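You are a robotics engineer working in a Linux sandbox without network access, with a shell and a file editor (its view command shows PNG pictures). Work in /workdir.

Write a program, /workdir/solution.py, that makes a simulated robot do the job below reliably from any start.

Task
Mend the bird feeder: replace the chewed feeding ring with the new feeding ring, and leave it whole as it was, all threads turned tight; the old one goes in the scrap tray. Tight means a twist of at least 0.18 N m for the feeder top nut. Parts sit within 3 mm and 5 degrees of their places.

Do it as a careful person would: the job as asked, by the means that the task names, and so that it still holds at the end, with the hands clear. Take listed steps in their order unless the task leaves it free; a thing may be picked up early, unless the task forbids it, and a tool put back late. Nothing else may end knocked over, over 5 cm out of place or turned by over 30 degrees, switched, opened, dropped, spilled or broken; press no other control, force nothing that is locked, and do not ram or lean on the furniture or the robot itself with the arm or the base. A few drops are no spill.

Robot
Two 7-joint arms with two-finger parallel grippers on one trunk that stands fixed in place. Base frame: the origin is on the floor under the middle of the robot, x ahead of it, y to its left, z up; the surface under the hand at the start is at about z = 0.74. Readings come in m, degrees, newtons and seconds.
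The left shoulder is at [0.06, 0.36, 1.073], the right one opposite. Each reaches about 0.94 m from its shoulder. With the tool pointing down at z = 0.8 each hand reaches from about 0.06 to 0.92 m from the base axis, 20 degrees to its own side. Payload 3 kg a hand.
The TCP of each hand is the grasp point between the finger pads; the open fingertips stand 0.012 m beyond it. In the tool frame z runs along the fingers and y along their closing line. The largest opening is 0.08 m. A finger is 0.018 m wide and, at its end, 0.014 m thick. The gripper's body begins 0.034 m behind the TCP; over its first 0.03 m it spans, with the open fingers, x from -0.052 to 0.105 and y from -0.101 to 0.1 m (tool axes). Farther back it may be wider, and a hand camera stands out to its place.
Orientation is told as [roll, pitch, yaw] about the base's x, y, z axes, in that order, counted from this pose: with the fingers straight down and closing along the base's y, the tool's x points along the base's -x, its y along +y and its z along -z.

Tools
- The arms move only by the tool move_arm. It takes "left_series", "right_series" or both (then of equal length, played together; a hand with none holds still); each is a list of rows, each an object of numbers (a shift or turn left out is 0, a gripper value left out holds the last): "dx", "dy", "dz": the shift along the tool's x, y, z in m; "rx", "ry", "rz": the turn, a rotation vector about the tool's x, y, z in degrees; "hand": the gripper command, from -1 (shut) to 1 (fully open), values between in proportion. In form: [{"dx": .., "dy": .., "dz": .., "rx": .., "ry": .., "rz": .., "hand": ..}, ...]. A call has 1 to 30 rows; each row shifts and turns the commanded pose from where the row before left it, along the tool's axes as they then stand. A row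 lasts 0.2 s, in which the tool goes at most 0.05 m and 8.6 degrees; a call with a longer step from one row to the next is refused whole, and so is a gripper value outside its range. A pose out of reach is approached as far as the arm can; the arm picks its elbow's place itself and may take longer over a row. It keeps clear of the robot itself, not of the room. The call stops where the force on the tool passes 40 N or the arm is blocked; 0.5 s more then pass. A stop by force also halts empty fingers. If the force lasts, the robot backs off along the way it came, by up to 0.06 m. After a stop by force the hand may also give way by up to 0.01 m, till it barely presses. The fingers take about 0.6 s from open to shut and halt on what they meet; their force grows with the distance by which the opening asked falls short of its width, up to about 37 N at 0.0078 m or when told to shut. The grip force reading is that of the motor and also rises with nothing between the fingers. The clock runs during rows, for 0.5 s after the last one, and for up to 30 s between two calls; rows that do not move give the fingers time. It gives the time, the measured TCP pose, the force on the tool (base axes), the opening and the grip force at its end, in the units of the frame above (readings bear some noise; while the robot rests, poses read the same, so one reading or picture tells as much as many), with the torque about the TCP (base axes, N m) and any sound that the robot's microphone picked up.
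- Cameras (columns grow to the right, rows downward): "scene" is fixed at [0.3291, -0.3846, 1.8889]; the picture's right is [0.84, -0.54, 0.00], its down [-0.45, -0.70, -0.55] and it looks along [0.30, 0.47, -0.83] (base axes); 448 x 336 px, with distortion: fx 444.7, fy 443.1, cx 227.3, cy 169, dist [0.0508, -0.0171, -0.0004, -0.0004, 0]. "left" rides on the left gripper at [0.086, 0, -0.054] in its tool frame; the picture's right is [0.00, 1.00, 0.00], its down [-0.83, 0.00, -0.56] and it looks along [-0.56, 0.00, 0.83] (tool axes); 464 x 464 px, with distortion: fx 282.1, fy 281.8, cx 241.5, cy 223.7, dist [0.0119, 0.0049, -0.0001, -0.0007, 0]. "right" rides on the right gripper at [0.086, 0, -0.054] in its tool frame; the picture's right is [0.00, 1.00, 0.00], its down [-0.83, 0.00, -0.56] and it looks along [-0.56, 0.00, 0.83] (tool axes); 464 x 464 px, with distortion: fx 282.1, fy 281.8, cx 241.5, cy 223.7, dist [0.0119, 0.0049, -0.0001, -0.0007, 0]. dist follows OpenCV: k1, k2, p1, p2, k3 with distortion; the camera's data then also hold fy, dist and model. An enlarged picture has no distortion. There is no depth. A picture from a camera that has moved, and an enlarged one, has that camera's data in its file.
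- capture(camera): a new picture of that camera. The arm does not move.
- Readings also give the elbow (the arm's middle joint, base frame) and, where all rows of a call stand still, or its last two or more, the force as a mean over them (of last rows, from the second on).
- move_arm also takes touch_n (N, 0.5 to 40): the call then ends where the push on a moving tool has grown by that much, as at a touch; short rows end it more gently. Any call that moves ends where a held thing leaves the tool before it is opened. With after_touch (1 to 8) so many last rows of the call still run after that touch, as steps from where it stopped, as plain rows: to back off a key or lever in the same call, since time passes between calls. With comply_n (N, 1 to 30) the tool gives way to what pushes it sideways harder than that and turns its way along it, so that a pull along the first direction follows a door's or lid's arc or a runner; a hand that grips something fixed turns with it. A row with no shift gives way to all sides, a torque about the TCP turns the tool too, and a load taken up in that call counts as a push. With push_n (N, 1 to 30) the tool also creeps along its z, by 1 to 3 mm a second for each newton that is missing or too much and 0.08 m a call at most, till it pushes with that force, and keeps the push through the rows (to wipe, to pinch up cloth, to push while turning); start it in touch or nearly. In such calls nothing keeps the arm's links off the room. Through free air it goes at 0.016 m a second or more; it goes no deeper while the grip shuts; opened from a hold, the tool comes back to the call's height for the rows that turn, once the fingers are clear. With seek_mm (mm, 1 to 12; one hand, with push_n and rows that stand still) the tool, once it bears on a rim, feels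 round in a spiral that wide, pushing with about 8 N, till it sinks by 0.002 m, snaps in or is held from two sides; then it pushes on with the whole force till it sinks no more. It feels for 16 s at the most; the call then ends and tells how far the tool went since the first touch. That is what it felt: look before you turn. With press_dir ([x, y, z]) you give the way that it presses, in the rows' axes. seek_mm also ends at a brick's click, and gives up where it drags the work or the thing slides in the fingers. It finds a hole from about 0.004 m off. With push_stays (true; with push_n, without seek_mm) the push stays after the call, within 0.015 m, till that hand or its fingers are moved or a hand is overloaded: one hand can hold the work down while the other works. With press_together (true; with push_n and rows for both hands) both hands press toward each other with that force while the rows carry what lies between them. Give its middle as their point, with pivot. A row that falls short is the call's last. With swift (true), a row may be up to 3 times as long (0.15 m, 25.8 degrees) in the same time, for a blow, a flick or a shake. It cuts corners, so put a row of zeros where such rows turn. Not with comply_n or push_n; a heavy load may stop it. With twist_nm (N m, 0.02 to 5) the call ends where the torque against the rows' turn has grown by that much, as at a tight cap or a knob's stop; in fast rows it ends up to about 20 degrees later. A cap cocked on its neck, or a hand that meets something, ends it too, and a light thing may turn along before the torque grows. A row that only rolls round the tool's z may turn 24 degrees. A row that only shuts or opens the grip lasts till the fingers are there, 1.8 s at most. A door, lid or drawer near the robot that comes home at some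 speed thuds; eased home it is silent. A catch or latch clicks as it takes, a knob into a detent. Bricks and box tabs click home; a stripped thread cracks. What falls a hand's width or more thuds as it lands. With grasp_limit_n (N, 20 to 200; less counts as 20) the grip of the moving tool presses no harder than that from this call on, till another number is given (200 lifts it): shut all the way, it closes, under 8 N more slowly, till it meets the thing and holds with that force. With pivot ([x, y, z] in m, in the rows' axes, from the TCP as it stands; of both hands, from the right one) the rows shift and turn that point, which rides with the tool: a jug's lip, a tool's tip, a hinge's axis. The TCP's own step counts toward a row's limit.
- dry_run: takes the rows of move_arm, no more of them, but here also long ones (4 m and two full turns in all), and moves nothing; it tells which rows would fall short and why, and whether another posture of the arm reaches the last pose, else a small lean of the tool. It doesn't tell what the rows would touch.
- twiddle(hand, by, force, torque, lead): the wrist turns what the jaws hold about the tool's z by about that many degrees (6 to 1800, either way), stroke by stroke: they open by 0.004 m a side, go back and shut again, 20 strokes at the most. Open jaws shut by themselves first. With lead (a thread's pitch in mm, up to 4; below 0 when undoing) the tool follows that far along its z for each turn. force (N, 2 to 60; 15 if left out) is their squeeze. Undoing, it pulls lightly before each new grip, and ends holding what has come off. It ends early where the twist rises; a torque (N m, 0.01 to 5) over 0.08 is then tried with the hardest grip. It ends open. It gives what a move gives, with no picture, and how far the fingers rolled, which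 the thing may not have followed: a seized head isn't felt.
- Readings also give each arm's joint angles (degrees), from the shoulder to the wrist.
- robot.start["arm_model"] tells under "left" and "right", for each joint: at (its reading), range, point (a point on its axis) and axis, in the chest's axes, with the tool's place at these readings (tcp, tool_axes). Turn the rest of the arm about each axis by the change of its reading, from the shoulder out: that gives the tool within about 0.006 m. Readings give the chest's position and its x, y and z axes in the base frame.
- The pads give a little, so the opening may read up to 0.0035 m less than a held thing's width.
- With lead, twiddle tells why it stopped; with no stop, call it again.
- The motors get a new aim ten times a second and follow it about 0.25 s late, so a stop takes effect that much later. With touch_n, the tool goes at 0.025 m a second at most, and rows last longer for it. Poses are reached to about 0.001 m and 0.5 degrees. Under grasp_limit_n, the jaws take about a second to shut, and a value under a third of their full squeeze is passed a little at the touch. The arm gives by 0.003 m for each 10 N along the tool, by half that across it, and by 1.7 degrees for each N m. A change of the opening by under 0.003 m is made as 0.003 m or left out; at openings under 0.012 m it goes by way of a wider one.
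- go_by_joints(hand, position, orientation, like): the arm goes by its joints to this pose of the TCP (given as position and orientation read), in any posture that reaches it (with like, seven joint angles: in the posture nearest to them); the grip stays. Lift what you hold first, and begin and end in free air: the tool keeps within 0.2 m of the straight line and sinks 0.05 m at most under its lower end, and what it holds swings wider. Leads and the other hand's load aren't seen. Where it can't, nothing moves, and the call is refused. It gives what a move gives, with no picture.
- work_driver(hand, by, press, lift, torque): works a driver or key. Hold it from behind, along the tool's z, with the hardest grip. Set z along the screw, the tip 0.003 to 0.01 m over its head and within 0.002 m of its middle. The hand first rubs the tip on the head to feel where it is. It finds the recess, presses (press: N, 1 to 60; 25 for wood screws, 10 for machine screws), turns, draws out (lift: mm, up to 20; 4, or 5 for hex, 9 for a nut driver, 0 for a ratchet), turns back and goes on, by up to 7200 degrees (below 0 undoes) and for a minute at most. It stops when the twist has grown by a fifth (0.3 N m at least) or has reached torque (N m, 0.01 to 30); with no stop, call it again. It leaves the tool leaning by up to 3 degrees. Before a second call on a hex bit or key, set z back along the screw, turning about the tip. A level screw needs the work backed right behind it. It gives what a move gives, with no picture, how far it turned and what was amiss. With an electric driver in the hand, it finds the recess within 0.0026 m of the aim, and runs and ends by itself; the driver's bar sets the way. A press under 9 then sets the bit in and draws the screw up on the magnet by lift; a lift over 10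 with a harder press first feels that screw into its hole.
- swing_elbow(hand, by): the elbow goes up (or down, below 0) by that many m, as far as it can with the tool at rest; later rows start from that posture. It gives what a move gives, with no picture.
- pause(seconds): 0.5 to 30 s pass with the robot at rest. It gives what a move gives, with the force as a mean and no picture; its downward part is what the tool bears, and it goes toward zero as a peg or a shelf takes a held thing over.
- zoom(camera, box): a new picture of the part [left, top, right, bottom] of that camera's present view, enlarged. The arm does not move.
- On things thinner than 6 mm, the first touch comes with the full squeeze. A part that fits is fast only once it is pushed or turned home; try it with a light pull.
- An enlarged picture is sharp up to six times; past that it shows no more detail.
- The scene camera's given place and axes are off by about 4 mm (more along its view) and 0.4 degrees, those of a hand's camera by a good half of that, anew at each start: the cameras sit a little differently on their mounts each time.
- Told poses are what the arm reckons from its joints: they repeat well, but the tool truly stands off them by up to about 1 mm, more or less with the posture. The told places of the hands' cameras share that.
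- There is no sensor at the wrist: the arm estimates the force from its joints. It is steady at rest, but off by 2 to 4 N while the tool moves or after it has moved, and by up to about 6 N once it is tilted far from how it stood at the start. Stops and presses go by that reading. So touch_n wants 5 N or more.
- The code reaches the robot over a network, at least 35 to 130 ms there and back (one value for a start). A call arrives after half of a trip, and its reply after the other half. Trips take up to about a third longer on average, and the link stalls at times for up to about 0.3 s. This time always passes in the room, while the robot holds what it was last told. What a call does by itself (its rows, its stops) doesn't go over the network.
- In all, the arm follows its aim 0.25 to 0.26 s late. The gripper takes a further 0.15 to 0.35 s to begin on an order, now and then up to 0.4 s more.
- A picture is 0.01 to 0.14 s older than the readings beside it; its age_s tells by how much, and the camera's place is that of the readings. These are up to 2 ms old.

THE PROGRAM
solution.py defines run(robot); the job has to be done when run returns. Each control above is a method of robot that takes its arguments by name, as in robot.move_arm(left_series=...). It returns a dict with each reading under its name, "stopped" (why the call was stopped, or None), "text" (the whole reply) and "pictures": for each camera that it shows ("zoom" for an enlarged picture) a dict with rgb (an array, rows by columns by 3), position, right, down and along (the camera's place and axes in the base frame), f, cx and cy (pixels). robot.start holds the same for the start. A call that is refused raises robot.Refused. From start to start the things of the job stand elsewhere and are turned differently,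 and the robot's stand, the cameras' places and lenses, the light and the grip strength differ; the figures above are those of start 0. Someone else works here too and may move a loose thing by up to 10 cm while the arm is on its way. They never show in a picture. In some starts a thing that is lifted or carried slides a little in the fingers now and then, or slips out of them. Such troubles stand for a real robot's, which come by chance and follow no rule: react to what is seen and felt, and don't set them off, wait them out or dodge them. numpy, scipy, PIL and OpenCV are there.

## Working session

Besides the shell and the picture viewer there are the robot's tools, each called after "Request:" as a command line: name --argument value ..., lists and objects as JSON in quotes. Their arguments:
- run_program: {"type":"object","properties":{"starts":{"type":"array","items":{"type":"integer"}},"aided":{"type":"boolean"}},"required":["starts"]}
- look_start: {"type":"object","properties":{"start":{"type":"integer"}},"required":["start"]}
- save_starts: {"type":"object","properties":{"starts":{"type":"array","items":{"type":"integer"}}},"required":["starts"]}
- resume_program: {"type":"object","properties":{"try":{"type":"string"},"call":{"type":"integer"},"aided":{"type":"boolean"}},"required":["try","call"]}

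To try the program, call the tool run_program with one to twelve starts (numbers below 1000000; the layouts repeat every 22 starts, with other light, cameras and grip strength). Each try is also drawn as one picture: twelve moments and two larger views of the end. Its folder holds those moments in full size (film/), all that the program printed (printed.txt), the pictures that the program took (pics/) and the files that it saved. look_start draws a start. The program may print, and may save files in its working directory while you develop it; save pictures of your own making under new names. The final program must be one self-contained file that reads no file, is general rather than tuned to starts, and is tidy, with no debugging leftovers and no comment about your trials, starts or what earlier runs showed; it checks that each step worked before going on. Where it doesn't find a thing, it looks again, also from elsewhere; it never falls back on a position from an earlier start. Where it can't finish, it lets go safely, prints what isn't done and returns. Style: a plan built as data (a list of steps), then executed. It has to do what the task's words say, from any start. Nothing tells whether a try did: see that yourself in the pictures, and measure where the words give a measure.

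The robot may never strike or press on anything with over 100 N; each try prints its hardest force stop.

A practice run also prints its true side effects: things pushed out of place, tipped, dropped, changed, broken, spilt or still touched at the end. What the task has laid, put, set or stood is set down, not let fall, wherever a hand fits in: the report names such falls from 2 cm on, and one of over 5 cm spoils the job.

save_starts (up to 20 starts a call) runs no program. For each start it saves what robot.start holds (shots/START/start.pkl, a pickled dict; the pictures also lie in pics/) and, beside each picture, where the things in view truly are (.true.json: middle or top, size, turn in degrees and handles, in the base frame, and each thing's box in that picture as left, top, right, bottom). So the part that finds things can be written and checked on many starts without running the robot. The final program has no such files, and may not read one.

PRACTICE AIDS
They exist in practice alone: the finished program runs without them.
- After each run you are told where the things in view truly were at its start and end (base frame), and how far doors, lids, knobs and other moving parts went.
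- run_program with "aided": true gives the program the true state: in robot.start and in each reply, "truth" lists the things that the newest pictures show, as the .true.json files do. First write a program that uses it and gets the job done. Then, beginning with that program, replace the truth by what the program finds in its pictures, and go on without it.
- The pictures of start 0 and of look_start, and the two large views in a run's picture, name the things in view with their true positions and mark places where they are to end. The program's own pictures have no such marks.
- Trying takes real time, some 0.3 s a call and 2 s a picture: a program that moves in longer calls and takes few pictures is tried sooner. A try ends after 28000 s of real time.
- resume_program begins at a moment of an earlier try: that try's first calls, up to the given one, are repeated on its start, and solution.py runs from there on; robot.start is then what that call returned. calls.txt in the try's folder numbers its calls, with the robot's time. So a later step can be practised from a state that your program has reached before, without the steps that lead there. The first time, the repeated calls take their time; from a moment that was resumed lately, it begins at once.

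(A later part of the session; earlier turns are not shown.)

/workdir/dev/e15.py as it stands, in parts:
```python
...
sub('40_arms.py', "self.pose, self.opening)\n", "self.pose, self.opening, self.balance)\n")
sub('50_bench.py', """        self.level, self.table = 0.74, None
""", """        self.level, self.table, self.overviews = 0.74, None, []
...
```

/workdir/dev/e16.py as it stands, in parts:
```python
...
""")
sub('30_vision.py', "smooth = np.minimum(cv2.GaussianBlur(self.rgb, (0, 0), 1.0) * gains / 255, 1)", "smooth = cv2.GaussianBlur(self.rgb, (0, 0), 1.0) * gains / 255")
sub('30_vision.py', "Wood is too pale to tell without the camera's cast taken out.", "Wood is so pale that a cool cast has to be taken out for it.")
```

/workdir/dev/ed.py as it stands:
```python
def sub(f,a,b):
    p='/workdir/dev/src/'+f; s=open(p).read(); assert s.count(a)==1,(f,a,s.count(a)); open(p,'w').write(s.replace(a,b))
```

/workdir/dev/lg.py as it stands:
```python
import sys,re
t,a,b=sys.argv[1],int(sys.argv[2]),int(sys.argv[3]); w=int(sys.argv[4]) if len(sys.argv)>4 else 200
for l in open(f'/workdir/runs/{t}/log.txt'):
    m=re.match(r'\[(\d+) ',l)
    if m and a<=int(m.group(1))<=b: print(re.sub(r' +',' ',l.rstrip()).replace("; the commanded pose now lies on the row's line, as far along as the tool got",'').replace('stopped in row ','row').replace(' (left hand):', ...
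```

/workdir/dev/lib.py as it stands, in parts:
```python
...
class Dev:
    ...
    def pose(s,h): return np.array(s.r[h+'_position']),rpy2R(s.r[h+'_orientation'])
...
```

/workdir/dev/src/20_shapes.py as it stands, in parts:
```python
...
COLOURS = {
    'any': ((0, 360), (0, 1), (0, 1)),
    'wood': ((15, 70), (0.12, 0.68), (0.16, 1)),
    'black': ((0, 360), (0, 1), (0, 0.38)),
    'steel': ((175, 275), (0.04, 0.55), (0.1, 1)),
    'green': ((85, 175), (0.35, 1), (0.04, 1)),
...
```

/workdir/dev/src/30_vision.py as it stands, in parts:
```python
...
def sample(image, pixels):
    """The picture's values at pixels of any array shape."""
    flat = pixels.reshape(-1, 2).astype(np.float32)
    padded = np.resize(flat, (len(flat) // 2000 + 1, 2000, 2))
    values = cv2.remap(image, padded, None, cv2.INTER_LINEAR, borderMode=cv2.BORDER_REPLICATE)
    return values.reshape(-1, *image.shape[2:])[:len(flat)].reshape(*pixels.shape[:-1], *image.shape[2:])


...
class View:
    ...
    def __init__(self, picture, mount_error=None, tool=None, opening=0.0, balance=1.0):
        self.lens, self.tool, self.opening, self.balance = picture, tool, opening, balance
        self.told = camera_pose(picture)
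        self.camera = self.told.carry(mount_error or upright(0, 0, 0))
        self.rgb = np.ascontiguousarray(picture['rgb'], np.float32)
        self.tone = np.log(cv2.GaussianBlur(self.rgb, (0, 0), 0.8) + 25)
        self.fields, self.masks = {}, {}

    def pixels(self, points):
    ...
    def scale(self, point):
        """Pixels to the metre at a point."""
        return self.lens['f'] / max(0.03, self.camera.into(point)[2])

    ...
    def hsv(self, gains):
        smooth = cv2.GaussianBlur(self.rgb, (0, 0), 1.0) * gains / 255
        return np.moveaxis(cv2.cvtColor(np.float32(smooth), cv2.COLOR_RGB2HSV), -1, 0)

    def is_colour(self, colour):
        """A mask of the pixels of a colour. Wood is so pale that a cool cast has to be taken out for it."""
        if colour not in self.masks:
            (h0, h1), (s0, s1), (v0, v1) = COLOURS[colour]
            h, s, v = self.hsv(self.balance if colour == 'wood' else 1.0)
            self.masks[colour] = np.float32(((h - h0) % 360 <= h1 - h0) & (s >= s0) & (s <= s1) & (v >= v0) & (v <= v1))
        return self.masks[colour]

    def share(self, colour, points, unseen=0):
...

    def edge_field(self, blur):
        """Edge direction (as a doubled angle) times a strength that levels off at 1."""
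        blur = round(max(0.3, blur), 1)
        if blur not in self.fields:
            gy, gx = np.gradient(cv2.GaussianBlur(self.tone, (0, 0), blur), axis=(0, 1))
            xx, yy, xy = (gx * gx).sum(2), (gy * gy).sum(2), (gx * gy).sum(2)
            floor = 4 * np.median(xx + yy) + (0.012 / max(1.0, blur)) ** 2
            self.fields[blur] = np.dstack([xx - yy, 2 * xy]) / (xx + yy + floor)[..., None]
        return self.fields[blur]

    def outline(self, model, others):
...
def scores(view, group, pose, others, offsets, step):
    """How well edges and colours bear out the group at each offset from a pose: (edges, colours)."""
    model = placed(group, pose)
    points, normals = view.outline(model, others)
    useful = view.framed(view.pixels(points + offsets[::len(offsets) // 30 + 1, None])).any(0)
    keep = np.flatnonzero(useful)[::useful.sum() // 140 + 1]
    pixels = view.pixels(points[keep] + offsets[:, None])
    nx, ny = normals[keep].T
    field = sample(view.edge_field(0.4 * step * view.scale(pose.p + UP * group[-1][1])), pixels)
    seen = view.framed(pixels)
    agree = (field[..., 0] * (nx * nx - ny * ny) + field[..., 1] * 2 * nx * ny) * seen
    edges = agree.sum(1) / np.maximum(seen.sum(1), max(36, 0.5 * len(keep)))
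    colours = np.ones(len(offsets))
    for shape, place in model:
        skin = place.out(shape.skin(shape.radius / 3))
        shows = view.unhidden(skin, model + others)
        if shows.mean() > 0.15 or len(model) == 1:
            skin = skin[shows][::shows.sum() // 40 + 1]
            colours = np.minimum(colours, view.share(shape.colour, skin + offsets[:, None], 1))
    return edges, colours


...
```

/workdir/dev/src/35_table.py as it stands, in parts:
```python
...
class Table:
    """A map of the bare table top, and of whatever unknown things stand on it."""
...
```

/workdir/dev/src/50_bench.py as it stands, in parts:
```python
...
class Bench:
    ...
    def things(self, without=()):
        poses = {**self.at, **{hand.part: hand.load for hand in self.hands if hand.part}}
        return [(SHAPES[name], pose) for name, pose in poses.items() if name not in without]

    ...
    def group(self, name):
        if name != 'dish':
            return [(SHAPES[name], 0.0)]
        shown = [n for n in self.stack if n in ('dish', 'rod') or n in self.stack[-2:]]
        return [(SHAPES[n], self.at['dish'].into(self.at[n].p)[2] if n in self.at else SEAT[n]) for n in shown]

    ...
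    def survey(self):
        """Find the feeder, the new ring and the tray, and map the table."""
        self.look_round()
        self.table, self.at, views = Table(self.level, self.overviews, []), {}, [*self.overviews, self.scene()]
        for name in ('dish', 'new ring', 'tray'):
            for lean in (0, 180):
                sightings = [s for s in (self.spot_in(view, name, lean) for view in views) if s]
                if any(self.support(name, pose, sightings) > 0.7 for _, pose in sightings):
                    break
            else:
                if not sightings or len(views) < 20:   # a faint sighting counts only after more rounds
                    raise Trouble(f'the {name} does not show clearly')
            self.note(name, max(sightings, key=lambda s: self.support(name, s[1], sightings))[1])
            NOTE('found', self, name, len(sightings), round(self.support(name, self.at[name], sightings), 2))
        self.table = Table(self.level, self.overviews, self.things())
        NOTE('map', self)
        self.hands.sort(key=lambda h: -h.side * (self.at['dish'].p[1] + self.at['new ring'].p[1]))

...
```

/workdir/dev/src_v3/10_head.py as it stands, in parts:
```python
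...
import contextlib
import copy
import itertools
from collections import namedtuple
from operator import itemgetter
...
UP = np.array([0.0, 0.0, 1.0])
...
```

```bash
cd /workdir/dev; cat > e17.py <<'EOF'
from ed import sub
sub('10_head.py', "import copy\n", "import copy\nimport functools\n")
sub('30_vision.py', "        self.fields, self.masks = {}, {}\n", "")
sub('30_vision.py', """    def is_colour(self, colour):""", """    @functools.lru_cache(maxsize=4)
    def is_colour(self, colour):""")
sub('30_vision.py', """        if colour not in self.masks:
            (h0, h1), (s0, s1), (v0, v1) = COLOURS[colour]
            h, s, v = self.hsv(self.balance if colour == 'wood' else 1.0)
            self.masks[colour] = np.float32(((h - h0) % 360 <= h1 - h0) & (s >= s0) & (s <= s1) & (v >= v0) & (v <= v1))
        return self.masks[colour]
""", """        (h0, h1), (s0, s1), (v0, v1) = COLOURS[colour]
        h, s, v = self.hsv(self.balance if colour == 'wood' else 1.0)
        return np.float32(((h - h0) % 360 <= h1 - h0) & (s >= s0) & (s <= s1) & (v >= v0) & (v <= v1))
""")
sub('30_vision.py', """    def edge_field(self, blur):
        \"\"\"Edge direction (as a doubled angle) times a strength that levels off at 1.\"\"\"
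        blur = round(max(0.3, blur), 1)
        if blur not in self.fields:
            gy, gx = np.gradient(cv2.GaussianBlur(self.tone, (0, 0), blur), axis=(0, 1))
            xx, yy, xy = (gx * gx).sum(2), (gy * gy).sum(2), (gx * gy).sum(2)
            floor = 4 * np.median(xx + yy) + (0.012 / max(1.0, blur)) ** 2
            self.fields[blur] = np.dstack([xx - yy, 2 * xy]) / (xx + yy + floor)[..., None]
        return self.fields[blur]
""", """    @functools.lru_cache(maxsize=6)
    def edge_field(self, blur):
        \"\"\"Edge direction (as a doubled angle) times a strength that levels off at 1.\"\"\"
        gy, gx = np.gradient(cv2.GaussianBlur(self.tone, (0, 0), blur), axis=(0, 1))
        xx, yy, xy = (gx * gx).sum(2), (gy * gy).sum(2), (gx * gy).sum(2)
        floor = 4 * np.median(xx + yy) + (0.012 / max(1.0, blur)) ** 2
        return np.float32(np.dstack([xx - yy, 2 * xy]) / (xx + yy + floor)[..., None])
""")
sub('30_vision.py', "    field = sample(view.edge_field(0.4 * step * view.scale(pose.p + UP * group[-1][1])), pixels)\n",
"    blur = max(0.3, 0.4 * step * view.scale(pose.p + UP * group[-1][1]))\n    field = sample(view.edge_field(round(blur, 1)), pixels)\n")
sub('50_bench.py', "self.table = Table(self.level, self.overviews, self.things())", "self.table, self.overviews = Table(self.level, self.overviews, self.things()), []")
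EOF
python e17.py; sed -i 's/,\[len(v.fields) for v in views\]//; s/seen\[100\]/seen[104]/' t23.py; time python t23.py; python lg.py 054_start119 0 175 230 | grep -v " mv "
```

```text
import (86, 85)
views (138, 138) (464, 464, 3)
table (150, 157)
dish (163, 193)
new ring (164, 193)
tray (171, 193)
[0 0s] STEP find the things cpu 0
[22 25s] found dish [0.6536 0.1305 0.7394] lean 1.2 (9, np.float64(3.08)) err [-0.9 2.1 -1. ] tilt 0 yaw -11.0
[22 25s] found new ring [0.5682 0.1552 0.7478] lean 0.0 (6, np.float64(1.57)) err [-3.8 1.2 -5.2] tilt 26 yaw -55.0
[22 25s] found tray [ 0.7459 -0.1328 0.7395] lean 0.0 (6, np.float64(3.51)) err [-4.1 -2.8 -0.5] tilt 0 yaw -90.0 (stale)
[22 25s] joints left [ -7. -45. -16. 112. -12. 56. -12.] [ 18. 7. 11. 157. 5. 67. 25.]
[22 25s] joints right [ 4. -46. -22. 112. -17. 57. -5.] [ 26. 7. 5. 157. 1. 68. 28.]
[22 25s] STEP check the camera on the feeder cpu 47
[30 42s] exam roof left cam [-2. -0.7 -0.1] [0.6548 0.131 0.8469] axis [ 0.0037 -0.0012 1. ] lean 0.2 [('0', 0.88, 0.88)] err [-0.1 1. 0.9] tilt 0 yaw -9.0
[30 42s] joints left [ 28. 10. -33. 104. 3. 48. -81.] [ 51. 25. -8. 126. 77. 57. 86.]
[30 42s] STEP unscrew the nut cpu 49
[32 50s] seen dish [0.6556 0.1313 0.7404] lean 0.3 0.81/0.91 err [0.2 1.2 0. ] tilt 0 yaw -11.0
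[34 52s] seen nut [0.6548 0.131 0.8905] lean 0.3 0.76/0.89 err [-0.3 1. 0.5] tilt 0 yaw -11.0
[39 61s] seen roof [0.6546 0.1307 0.8468] lean 0.2 0.82/0.90 err [-0.3 0.6 0.8] tilt 0 yaw -9.0
[39 61s] seen nut [0.6538 0.1306 0.8908] lean 0.0 0.80/0.78 0.80/0.79 0.78/0.81 err [-1.2 0.6 0.8] tilt 0 yaw -11.0
[39 61s] gap -0.05
[57 103s] seen roof [0.654 0.1307 0.8469] lean 0.1 0.89/0.83 err [-0.9 0.6 0.9] tilt 0 yaw -9.0
[57 103s] seen nut [0.6536 0.1298 0.8948] lean 0.3 0.73/0.80 0.72/0.81 0.69/0.82 err [-0.4 -0.2 1.8] tilt 0 yaw -108.0
[57 103s] gap 3.87
[78 149s] seen roof [0.6532 0.1304 0.8469] lean 0.1 0.89/0.80 err [-0.8 0.4 0.9] tilt 0 yaw -9.0
[78 149s] seen nut [0.6525 0.1303 0.8978] lean 0.2 0.67/0.80 0.68/0.81 0.67/0.78 err [-0.5 0.3 0.8] tilt 0 yaw 161.0
[78 149s] gap 6.88
[84 160s] held nut off [-1.1 0.7 0.5] tilt 0.4 0.65/0.61 err [-0.5 -0.4 1.3] tilt 0 yaw 131.0
[84 160s] joints left [ -7. 23. -26. 105. -20. 47. -209.] [ 45. 30. 31. 107. 17. 55. 103.]
[84 160s] STEP put the nut aside cpu 51
[84 160s] spot nut [0.64 0.29 0.7409]
[86 168s] held nut off [-0.2 -1.1 0.1] tilt 0.2 0.67/0.83 err [-0.2 0.8 1.2] tilt 0 yaw -18.0
[88 172s] lowered nut 0.2
[92 177s] seen nut [0.6397 0.2893 0.7412] lean 0.6 0.60/0.97 err [-0.1 0.3 1.2] tilt 0 yaw -19.0
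[92 177s] joints left [ 13. 30. -6. 117. 6. 25. -58.] [ 14. 38. -5. 120. 8. 31. -57.]
[92 177s] STEP take the roof off cpu 52
[92 177s] way roof left tilt 0 yaw 0 lean 0 lands 0
[94 181s] seen dish [0.6538 0.1314 0.7405] lean 0.3 0.78/0.97 err [0.5 1.2 0.1] tilt 0 yaw -11.0
[96 184s] seen roof [0.6532 0.131 0.8464] lean 0.0 0.86/0.97 err [-0.8 1.1 0.4] tilt 0 yaw -9.0
[102 195s] held roof off [0.2 0.3 0.7] tilt 0.3 0.86/0.89 err [-0.6 1.2 1. ] tilt 0 yaw -9.0
[102 195s] spot roof [ 0.56 -0.03 0.7409]
[104 200s] held roof off [-0.2 0.3 0.1] tilt 0.2 0.84/0.95 err [-0.2 0.3 1. ] tilt 0 yaw -9.0
[106 207s] lowered roof -0.5
[110 212s] seen roof [ 0.5603 -0.0305 0.7408] lean 0.1 0.90/1.00 err [0.4 0.5 0.8] tilt 0 yaw -8.0
[110 212s] joints left [ 30. 21. -10. 105. 4. 34. 17.] [ 43. 40. -4. 108. 7. 54. 36.]
[110 212s] STEP take the collar off cpu 54
[110 212s] way collar left tilt 0 yaw 0 lean 0 lands 0
[112 216s] seen dish [0.6515 0.1308 0.7415] lean 0.4 0.70/0.93 err [-1. 0.9 1.1] tilt 0 yaw -11.0
[114 218s] seen collar [0.6528 0.1312 0.8509] lean 0.2 0.94/0.96 err [-1.2 1.2 0.9] tilt 0 yaw -9.0
[120 229s] held collar off [-0.7 0.3 0.3] tilt 0.3 0.91/1.00 err [-0.5 0.3 0.1] tilt 0 yaw -8.0
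[120 229s] spot collar [0.64 0.39 0.7409]
[122 234s] held collar off [-0.3 0.2 0.3] tilt 0.1 0.93/1.00 err [-1.1 0.7 0.8] tilt 0 yaw -7.0
[124 240s] lowered collar -0.0
[128 245s] seen collar [0.6399 0.3903 0.7409] lean 0.2 0.97/0.99 err [-1. 1.3 0.9] tilt 0 yaw -8.0
[128 245s] joints left [ 9. 21. -13. 106. 4. 27. -14.] [ 30. 37. -8. 120. 15. 54. 18.]
[128 245s] STEP get the new ring ready cpu 56
[136 262s] exam new ring left cam [-2. -0.7 -0.1] [0.5769 0.1568 0.7551] axis [-0.4083 -0.1099 0.9062] lean 25.0 [('25', 0.82, 0.85), ('155', 0.76, 0.75)] err [-0.4 0.8 0.4] tilt 25 yaw -55.0
[136 262s] joints left [ 16. 10. -16. 127. -2. 33. -76.] [ 38. 19. 6. 140. 91. 44. 94.]
[136 262s] STEP take the tube off cpu 63
[136 262s] way tube left tilt 65 yaw 110 lean 0 lands 0
[138 277s] seen dish [0.6531 0.1311 0.7418] lean 0.4 0.71/0.44 err [-0.2 1.5 1.4] tilt 0 yaw -11.0
[140 279s] seen tube [0.6527 0.1318 0.777 ] lean 0.4 0.84/1.00 err [-0.5 0.6 1. ] tilt 0 yaw -9.0
[146 291s] held tube off [-0.3 0.2 -0.9] tilt 0.6 0.89/1.00 0.89/1.00 err [-1. 0.3 1. ] tilt 0 yaw -9.0
[146 291s] spot tube [0.7 0.27 0.7409]
[148 295s] held tube off [ 0.1 0.1 -0. ] tilt 0.0 0.90/1.00 err [-1.1 0.6 0.8] tilt 0 yaw -9.0
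[150 300s] lowered tube -0.3
[154 305s] seen tube [0.7011 0.27 0.7407] lean 0.3 0.81/1.00 err [-1.1 -0.1 0.7] tilt 0 yaw -9.0
[154 305s] joints left [ 6. 15. -16. 107. 91. 53. 32.] [ 19. 44. -8. 125. 107. 70. 47.]
[154 305s] STEP take the chewed ring off cpu 65
[154 305s] way tube left tilt 65 yaw 110 lean 0 lands 0
[156 307s] seen tube [0.701 0.2702 0.7406] lean 0.3 0.82/1.00 err [-1.2 0.1 0.6] tilt 0 yaw -9.0
[161 315s] held tube off [ 0.5 0.4 -0.4] tilt 0.6 0.91/1.00 0.91/1.00 0.91/1.00 err [-1.3 0.7 0.4] tilt 0 yaw -9.0
[161 315s] spot tube [0.7 0.27 0.7409]
[163 318s] held tube off [0.1 0.1 0.3] tilt 0.0 0.90/1.00 err [-0.8 0.6 0.7] tilt 0 yaw -9.0
[165 324s] lowered tube -0.5
[169 328s] seen tube [0.7009 0.2701 0.7407] lean 0.4 0.81/1.00 err [-0.3 1. 0.7] tilt 0 yaw -9.0
[169 328s] way old ring None
[169 328s] Trouble: no hand can get at the old ring.
[169 328s] way tube left tilt 65 yaw 110 lean 0 lands 0
[171 330s] seen tube [0.7009 0.2702 0.7406] lean 0.3 0.81/1.00 err [-0.3 1.1 0.6] tilt 0 yaw -9.0
real	0m14.079s
user	0m13.792s
sys	0m0.641s
```

View /workdir/runs/054_start119/film.png

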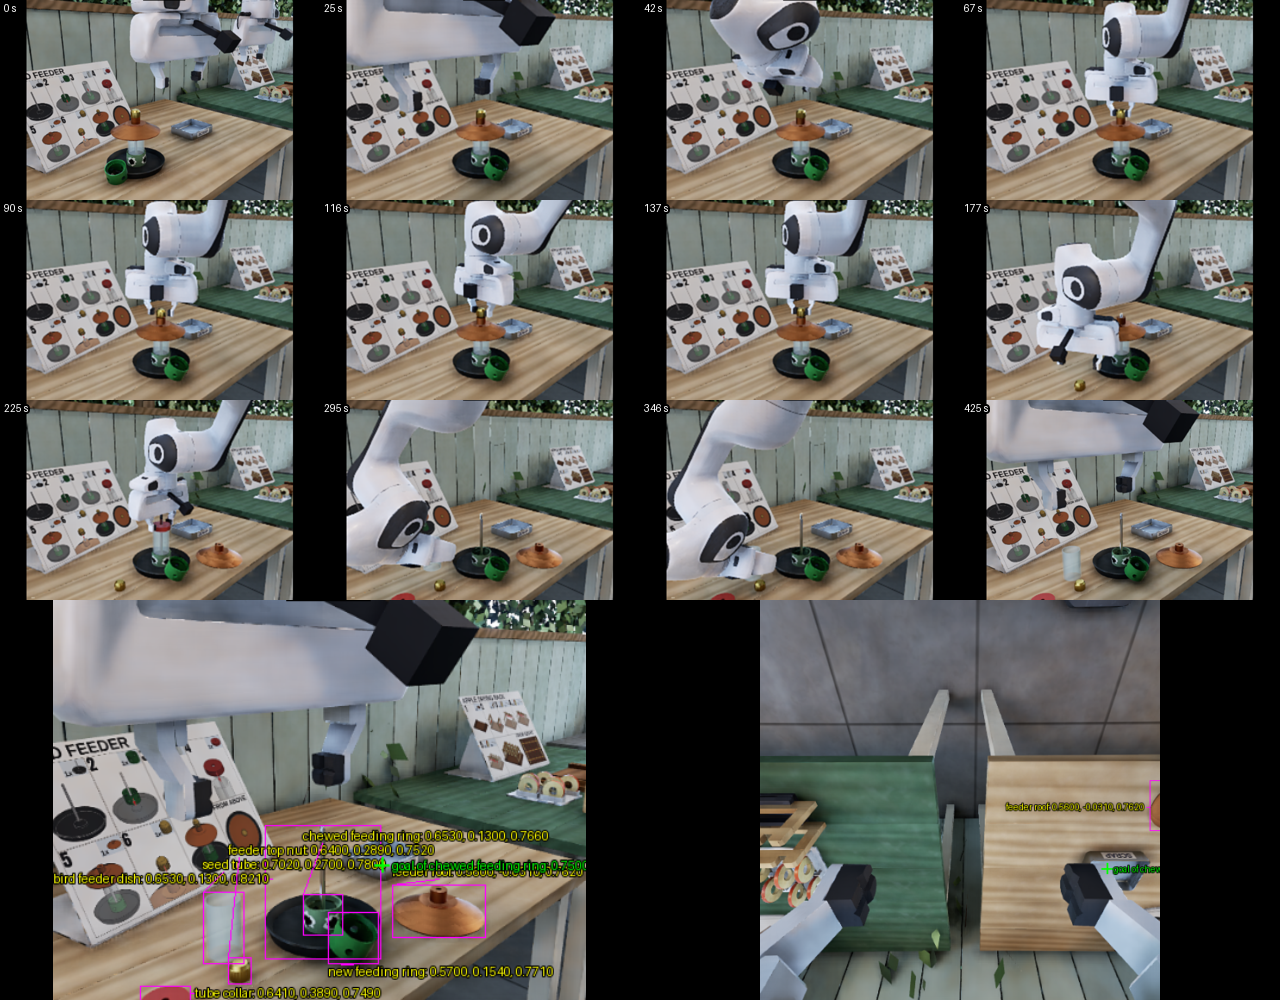

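```bash
cd /workdir/dev; python lg.py 054_start113 145 185 230; echo ....; python lg.py 054_start113 355 401 230
```

```text
[146 270s] seen tube [0.6206 0.3301 0.7411] lean 0.1 0.83/1.00 err [0.5 0.2 1.1] tilt 0 yaw -133.0
[146 270s] joints left [ 8. 10. -26. 121. 88. 48. 26.] [ 29. 38. -11. 132. 115. 77. 44.]
[146 270s] STEP take the chewed ring off cpu 59
[146 270s] way old ring left tilt 65 yaw 110 lean 0 lands 0
[148 274s] seen dish [0.6074 0.0803 0.7421] lean 0.0 0.85/0.84 err [ 0.3 -0.6 1.7] tilt 0 yaw -134.0
[150 278s] seen old ring [0.6074 0.0806 0.7489] lean 0.2 0.86/0.75 err [ 0.4 -0.4 0.9] tilt 0 yaw -134.0
[150 278s] ports old ring 46
[152 283s] mv l [0.6062 0.084 0.7851] yaw 110 d [-0.5 -1.1 -0.6] F [5.4 1.5 1.5] T [-0.03 0.3 -0.55] w 0.0799 {'touch_n': 9}
[154 287s] mv l [0.606 0.0845 0.7969] yaw 110 d [-0.7 -0.6 -0.8] F [ 4.1 1.4 -0.7] T [-0.2 0.13 -0.44] w 0.0548 {'touch_n': 12}
[156 291s] held old ring off [ 0.5 -0.5 -0. ] tilt 0.9 0.72/0.89 err [-0. -0.2 1.1] tilt 0 yaw -134.0
[156 291s] spot old ring [ 0.54 -0.17 0.7409]
[157 296s] mv l [ 0.5398 -0.1667 0.941 ] yaw 90 d [ 0.3 0. 133.7] F [4.8 0.2 0.1] T [-0.12 0.08 -0.44] w 0.0 row10 the held thing left the tool;
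[157 296s] Trouble: the old ring slipped out of the fingers.
[160 299s] sighted old ring ('0.78', array([ 0.5438, -0.1751, 0.7758]), 'lean 180', 'err [ -63.1 -256.2 -177.2] tilt 0 yaw -134.0 (stale)')
[169 320s] exam old ring left cam [0.9 0.5 1.2] [ 0.5436 -0.1745 0.7765] axis [-0.0025 -0.0045 -1. ] lean 179.7 [('180', 0.79, 0.77), ('0', 0.5, 0.49)] err [ -63.5 -255.5 -176.5] tilt 0 yaw -134.0 (stale)
[169 320s] way old ring left tilt 65 yaw 90 lean 180 lands 90
[171 331s] seen old ring [ 0.5434 -0.1745 0.776 ] lean 179.8 0.78/0.78 err [ -63.6 -255.5 -177. ] tilt 0 yaw -134.0 (stale)
[173 335s] mv l [ 0.5434 -0.1751 0.7686] yaw 90 d [ 0.2 -0.3 0.1] F [4.5 0.6 1.5] T [ 0.03 0.2 -0.49] w 0.0799 {'touch_n': 9}
[175 339s] mv l [ 0.5435 -0.175 0.7815] yaw 90 d [ 0.3 -0.2 1. ] F [6.6 1.4 1.1] T [-0.05 0.19 -0.78] w 0.0545 {'touch_n': 12}
[176 339s] held old ring off [-0.4 -0.1 0.2] tilt 0.4 0.79/0.71 err [ 0.6 -0.4 0.3] tilt 180 yaw -3.0
[176 339s] spot old ring [ 0.56 -0.13 0.7409]
[179 348s] held old ring off [0.4 0. 0.6] tilt 0.3 0.81/0.90 err [1. 0.6 0. ] tilt 90 yaw -45.0
[180 350s] mv l [ 0.5517 -0.138 0.7777] yaw 45 d [0.6 0.4 0.9] F [0. 1.4 0.3] T [-0.23 0.03 -0.01] w 0.0541 {'touch_n': 8}
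[181 353s] mv l [ 0.5524 -0.1394 0.7684] yaw 45 d [ 1.3 -1. 9.3] F [1.1 1.3 0.9] T [-0.25 0.05 0. ] w 0.0541 {'touch_n': 6} row8 TOUCH
[181 353s] lowered old ring -0.6
[185 357s] seen old ring [ 0.5499 -0.1462 0.7682] lean 89.0 0.90/0.84 err [0.7 0.4 0.5] tilt 89 yaw -45.0
[185 357s] joints left [ 26. 11. -33. 82. -2. 20. -51.] [ 76. 58. 3. 131. 118. 58. 110.]
[185 357s] STEP put the new ring on cpu 70
[185 357s] way new ring left tilt 65 yaw 110 lean 1 lands 0
....
[355 688s] mv l [ 0.5686 -0.1268 0.7803] yaw -135 d [-0.4 0. 0.2] F [3.9 0.7 0.2] T [-0.24 0.31 -0.29] w 0.0564 {'touch_n': 12}
[356 688s] held old ring off [-0.2 0.5 -2.8] tilt 0.7 0.37/0.79 0.33/0.79 0.25/0.72 err [-2.9 -1.4 -0.2] tilt 89 yaw -45.0
[356 688s] spot old ring [ 0.54 -0.19 0.7409]
[359 700s] held old ring off [-0.1 0.1 3.7] tilt 0.1 0.78/0.88 0.58/0.74 0.53/0.74 err [0.8 0.2 1.1] tilt 0 yaw -151.0
[360 702s] mv l [ 0.5394 -0.1898 0.7773] yaw 110 d [-0.3 1.2 0.5] F [4. 0.7 3. ] T [ 0.18 0.38 -0.33] w 0.0564 {'touch_n': 8}
[361 705s] mv l [ 0.5398 -0.1904 0.7683] yaw 110 d [0.1 0.6 9.6] F [4.6 2.8 1.5] T [ 0.02 0.16 -0.55] w 0.0564 {'touch_n': 6} row8 TOUCH
[361 705s] lowered old ring 0.1
[365 709s] seen old ring [ 0.5405 -0.1904 0.7405] lean 0.5 0.76/0.85 err [ 0.4 -0.3 0.5] tilt 0 yaw -151.0
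[365 709s] way old ring right tilt 0 yaw 0 lean 0 lands 0
[366 715s] mv l [0.3569 0.461 1.0676] yaw 0 d [-3.1 1. -3.3] F [3.1 1.2 0.5] T [-0.29 0.14 -0.06] w 0.0799
[374 730s] exam old ring right cam [0.9 1.7 1.4] [ 0.54 -0.1899 0.7409] axis [ 0.0027 -0.0008 1. ] lean 0.2 [('0', 0.83, 0.83), ('178', 0.53, 0.58)] err [0.1 0.1 0.9] tilt 0 yaw -151.0
[376 744s] seen old ring [ 0.5403 -0.1898 0.7411] lean 0.2 0.81/0.81 err [0.4 0.2 1.1] tilt 0 yaw -151.0
[378 748s] mv r [ 0.5409 -0.189 0.768 ] yaw 0 d [ 0.1 -1. 0.7] F [ 0.9 -0.6 1.3] T [-0.22 -0.16 0.09] w 0.0799 {'touch_n': 9}
[380 752s] mv r [ 0.5407 -0.1898 0.7799] yaw 0 d [-0.1 -1.8 0.6] F [-0.8 -1.2 -1.9] T [ 0.08 -0.21 -0.01] w 0.0551 {'touch_n': 12}
[381 752s] held old ring off [-0.6 -0.3 -1.1] tilt 0.7 0.69/0.70 0.70/0.70 err [ 0.4 -0. 0.8] tilt 0 yaw -150.0
[382 755s] mv r [ 0.7282 -0.2323 0.8816] yaw 0 d [-0.5 -1.5 0.7] F [ 1.2 -1.6 1.3] T [ 0.06 0.09 -0.04] w 0.0452 row9 the held thing left the tool;
[382 755s] Trouble: the old ring slipped out of the fingers.
[385 758s] sighted old ring ('0.75', array([ 0.8897, -0.5344, 0.769 ]), 'lean 90', 'err [ 195.7 -327. -2. ] tilt 89 yaw -115.0')
[387 766s] sighted old ring ('0.81', array([ 0.7281, -0.214 , 0.7738]), 'lean 91', 'err [-0.2 0.5 2.5] tilt 89 yaw -115.0')
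[396 790s] exam old ring left cam [0.9 0.5 1.2] [ 0.7286 -0.2148 0.7716] axis [-0.9051 0.425 0.0126] lean 89.3 [('90', 0.78, 0.78), ('89', 0.79, 0.77)] err [ 0.3 -0.2 0.8] tilt 89 yaw -115.0
[396 790s] joints left [ -14. -46. -25. 66. -22. 24. -171.] [ 57. 60. 44. 158. 140. 68. 106.]
[396 790s] joints right [ 21. -52. -42. 82. -28. 22. -84.] [ 63. 40. -16. 156. 91. 73. 76.]
[396 790s] STEP check the feeder cpu 108
[398 800s] seen dish [0.6137 0.0774 0.7412] lean 0.5 0.81/0.94 err [ 1.9 -0.6 0.8] tilt 0 yaw -133.0
[399 800s] seen roof [0.6125 0.0774 0.8465] lean 0.0 0.83/0.95 err [ 0.5 -0.6 0.5] tilt 0 yaw -134.0
[399 800s] seated roof [-1.2 -0. -0.7] 0.0
[400 800s] seen nut [0.6115 0.0775 0.891 ] lean 0.3 0.61/0.97 err [ 0.5 -0.5 1. ] tilt 0 yaw -93.0
[400 800s] seated nut [-2.2 0.1 -0.3] 0.0
[401 805s] The feeder is mended and the chewed ring is in the scrap tray.
```

```bash
cd /workdir/dev; python lg.py 054_start114 28 72 260; echo ....; python lg.py 054_start100 335 360 230; echo ...; grep -E "ports|turn ring|STEP put|STEP screw|seen dish" ../runs/054_start115/log.txt | cut -c1-200 | tail -32
```

```text
[30 40s] exam roof left cam [1.5 1. 2.4] [0.6204 0.2872 0.847 ] axis [-0.0002 -0.0003 1. ] lean 0.0 [('0', 0.85, 0.83)] err [ 0.4 -0.8 1. ] tilt 0 yaw -168.0
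[30 40s] joints left [ 27. 5. -38. 121. 3. 48. -95.] [ 43. 12. -22. 132. 67. 59. 76.]
[30 40s] STEP unscrew the nut cpu 49
[32 48s] seen dish [0.6203 0.287 0.7412] lean 0.1 0.85/0.91 err [ 0.3 -0.9 0.8] tilt 0 yaw -168.0
[34 50s] seen nut [0.62 0.2873 0.8915] lean 0.4 0.62/0.87 err [ 0.1 -0.7 1.5] tilt 0 yaw -168.0
[36 54s] mv l [0.6205 0.2871 0.9053] yaw -0 d [ 0.3 0.7 -0.3] F [ 0.4 -1.7 -0.2] T [0.11 0.01 0.11] w 0.0799 {'touch_n': 9}
[39 59s] seen roof [0.62 0.287 0.8466] lean 0.1 0.80/0.60 err [ 0. -1. 0.6] tilt 0 yaw -168.0
[39 59s] seen nut [0.6193 0.2878 0.8902] lean 0.2 0.65/0.85 0.60/0.86 0.61/0.88 err [-0.7 -0.3 0.2] tilt 0 yaw -168.0
[39 59s] gap -0.37
[43 66s] mv l [0.6205 0.2877 0.901 ] yaw -170 d [ 1. 0.9 -3. ] F [-0.4 -1. 18. ] T [ 0.27 0.39 -0.02] w 0.0257 {'push_n': 15}
[44 70s] mv l [0.6198 0.287 0.9016] yaw 100 d [-0.7 -0.7 -0.3] F [ 1. -3. 3.3] T [ 0.11 -0.09 0.06] w 0.0257 {'push_n': 4}
[47 77s] mv l [0.6183 0.2872 0.9001] yaw -210 d [-1. -0.6 -5.2] F [ 2.3 0.3 -10.1] T [-0.11 0.15 -0.01] w 0.042
[48 79s] mv l [0.6211 0.2884 0.9127] yaw -210 d [1.8 0.6 7.4] F [ 3.5 -1. 1.7] T [ 0.23 0.15 -0.06] w 0.042
[53 90s] mv l [0.6182 0.2846 0.9046] yaw 100 d [-1.2 -2.7 -2. ] F [ 2.4 -7.6 -2.5] T [ 0.18 -0.26 -0.1 ] w 0.0257
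[59 104s] mv l [0.6186 0.288 0.9069] yaw 101 d [-0.7 0.2 -0.6] F [ 0.7 -3.4 -0.8] T [ 0.4 0.06 -0.04] w 0.0415 row1 the force on the tool passed its limit at 40 N (the readings are from after the stop);
[59 104s] Trouble: the left arm was stopped: row1 the force on the tool passed its limit at 40 N (the readings are from after the stop); the commanded pose is now the measured one.
[63 111s] seen dish [0.6115 0.2848 0.7412] lean 0.3 0.87/0.93 err [-0.2 -1.9 0.8] tilt 0 yaw -163.0
[65 113s] seen nut [0.6125 0.2858 0.8939] lean 0.2 0.65/0.91 err [ 0.5 -1.2 0.9] tilt 0 yaw -60.0
[67 117s] mv l [0.6122 0.2861 0.9078] yaw 0 d [-0.2 -0. 0.4] F [ 0.6 -1. -1.5] T [0.09 0.08 0.05] w 0.0797 {'touch_n': 9}
[70 122s] seen roof [0.6116 0.285 0.8469] lean 0.1 0.86/0.60 err [-0.4 -1.1 0.9] tilt 0 yaw 90.0
[70 122s] seen nut [0.6116 0.2858 0.8936] lean 0.1 0.67/0.87 0.70/0.88 0.71/0.88 err [-0.4 -1.2 0.6] tilt 0 yaw -60.0
[70 122s] gap 2.69
....
[336 649s] mv r [0.5998 0.1299 0.7783] yaw 0 d [-0.1 -0.2 0.3] F [ 0. -1.1 -1.1] T [0.14 0.15 0.01] w 0.0566 {'touch_n': 12}
[337 649s] held old ring off [ 0.3 -0. 0. ] tilt 0.2 0.66/0.76 err [ 0.2 -0.1 0.3] tilt 0 yaw -81.0
[339 655s] seen tray [ 0.7474 -0.2794 0.7414] lean 1.8 0.84/0.97 err [-2.2 0.4 1.4] tilt 0 yaw -90.0
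[341 657s] held old ring off [ 0.1 -0.1 0.3] tilt 0.1 0.69/0.81 err [0.5 0.5 0. ] tilt 0 yaw -81.0
[342 660s] mv r [ 0.7471 -0.2792 0.7791] yaw 0 d [-0.7 0.2 0.6] F [-0.2 -0.4 -0.2] T [-0.04 0.08 -0.03] w 0.0566 {'touch_n': 8}
[343 662s] mv r [ 0.7478 -0.279 0.7704] yaw 0 d [-0. 0.4 9.5] F [ 0.9 -1.1 0.8] T [0.11 0.24 0.05] w 0.0566 {'touch_n': 6} row7 TOUCH
[343 662s] lowered old ring -0.1
[347 666s] seen old ring [ 0.7475 -0.2793 0.7442] lean 0.3 0.78/0.72 err [0.4 0.7 0.2] tilt 0 yaw -82.0
[348 670s] joints left [-25. -44. 6. 157. 4. 67. -22.] [-25. -44. 6. 157. 4. 67. -22.]
[348 670s] joints right [ 8. -47. -24. 78. -18. 24. -55.] [ 60. 56. 7. 156. 106. 69. 106.]
[348 670s] STEP check the feeder cpu 82
[350 674s] seen dish [ 0.7297 -0.0467 0.7423] lean 0.6 0.79/0.90 err [ 2.2 -0.1 1.9] tilt 0 yaw -114.0
[351 674s] seen roof [ 0.7282 -0.0459 0.8467] lean 0.1 0.82/0.95 err [1.2 0.2 0.7] tilt 0 yaw -53.0
[351 674s] seated roof [-1.6 0.8 -1.6] 0.0
[352 674s] seen nut [ 0.7273 -0.0448 0.8911] lean 0.4 0.59/0.94 err [0.4 1.1 1.1] tilt 0 yaw -48.0
[352 674s] seated nut [-2.4 1.9 -1.1] 0.0
[352 674s] Trouble: the nut does not sit in its place.
[356 680s] seen dish [ 0.7289 -0.0468 0.7414] lean 0.5 0.80/0.91 err [ 1.4 -0.2 1. ] tilt 0 yaw -114.0
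[357 680s] seen roof [ 0.7279 -0.046 0.8463] lean 0.1 0.85/0.95 err [0.9 0. 0.3] tilt 0 yaw -53.0
[357 680s] seated roof [-1. 0.7 -1.2] 0.0
[358 680s] seen nut [ 0.7272 -0.045 0.8907] lean 0.3 0.49/0.94 err [0.2 1. 0.7] tilt 0 yaw -48.0
[358 680s] seated nut [-1.8 1.8 -0.8] 0.0
[359 685s] The feeder is mended and the chewed ring is in the scrap tray.
...
[32 62s]  seen dish [0.59   0.271  0.7438] lean 1.2 0.78/0.94 err [-0.4  1.4  1.4] tilt 2 yaw -111.0
[89 174s] STEP put the nut aside cpu 49
[99 191s]  seen dish [0.5897 0.2713 0.7435] lean 1.2 0.80/0.98 err [0.2 0.6 1.1] tilt 1 yaw -110.0
[117 223s]  seen dish [0.5894 0.2709 0.7441] lean 1.0 0.71/0.95 err [-0.3  0.6  1.7] tilt 1 yaw -110.0
[168 368s]  seen dish [0.5779 0.2695 0.7441] lean 1.5 0.62/0.60 err [ 0.4 -0.5  2.7] tilt 1 yaw -117.0
[204 454s]  seen dish None None  
[209 462s]  seen dish [0.6222 0.3083 0.7417] lean 0.1 0.67/0.55 err [0.3 0.4 1.3] tilt 0 yaw -103.0
[236 557s]  seen dish [0.6258 0.3069 0.7415] lean 0.7 0.58/0.52 err [0.2 1.9 1.1] tilt 0 yaw -99.0
[255 589s]  seen dish [0.6264 0.3072 0.7414] lean 0.6 0.69/0.49 err [0.5 2.1 1. ] tilt 0 yaw -99.0
[273 620s]  seen dish [0.6264 0.3073 0.7417] lean 0.2 0.74/0.83 err [0.5 1.4 1.3] tilt 0 yaw -99.0
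[275 622s] ports old ring 57
[289 650s] STEP put the new ring on cpu 83
[311 694s] ports new ring 45
[311 694s] turn ring [np.int64(80), np.int64(90), np.int64(100), np.int64(110), np.int64(120), np.int64(130), np.int64(140)] 12
[313 697s]  seen dish [0.6264 0.3063 0.7417] lean 0.5 0.83/0.95 err [-0.2  0.7  1.3] tilt 0 yaw -99.0
[315 700s] ports new ring 45
[324 715s] ports new ring 56
[324 715s] turn ring [np.int64(80), np.int64(90), np.int64(100), np.int64(110), np.int64(120), np.int64(130), np.int64(140)] 1
[324 715s] STEP put the tube on cpu 88
[344 752s] STEP put the collar on cpu 89
[366 790s] STEP put the roof on cpu 90
[388 827s] STEP screw the nut on tight cpu 92
[460 984s] STEP put the chewed ring in the scrap tray cpu 96
[489 1038s]  seen dish [0.6256 0.3054 0.7414] lean 0.2 0.76/0.93 err [ 0.5 -0.4  1. ] tilt 0 yaw -99.0
```

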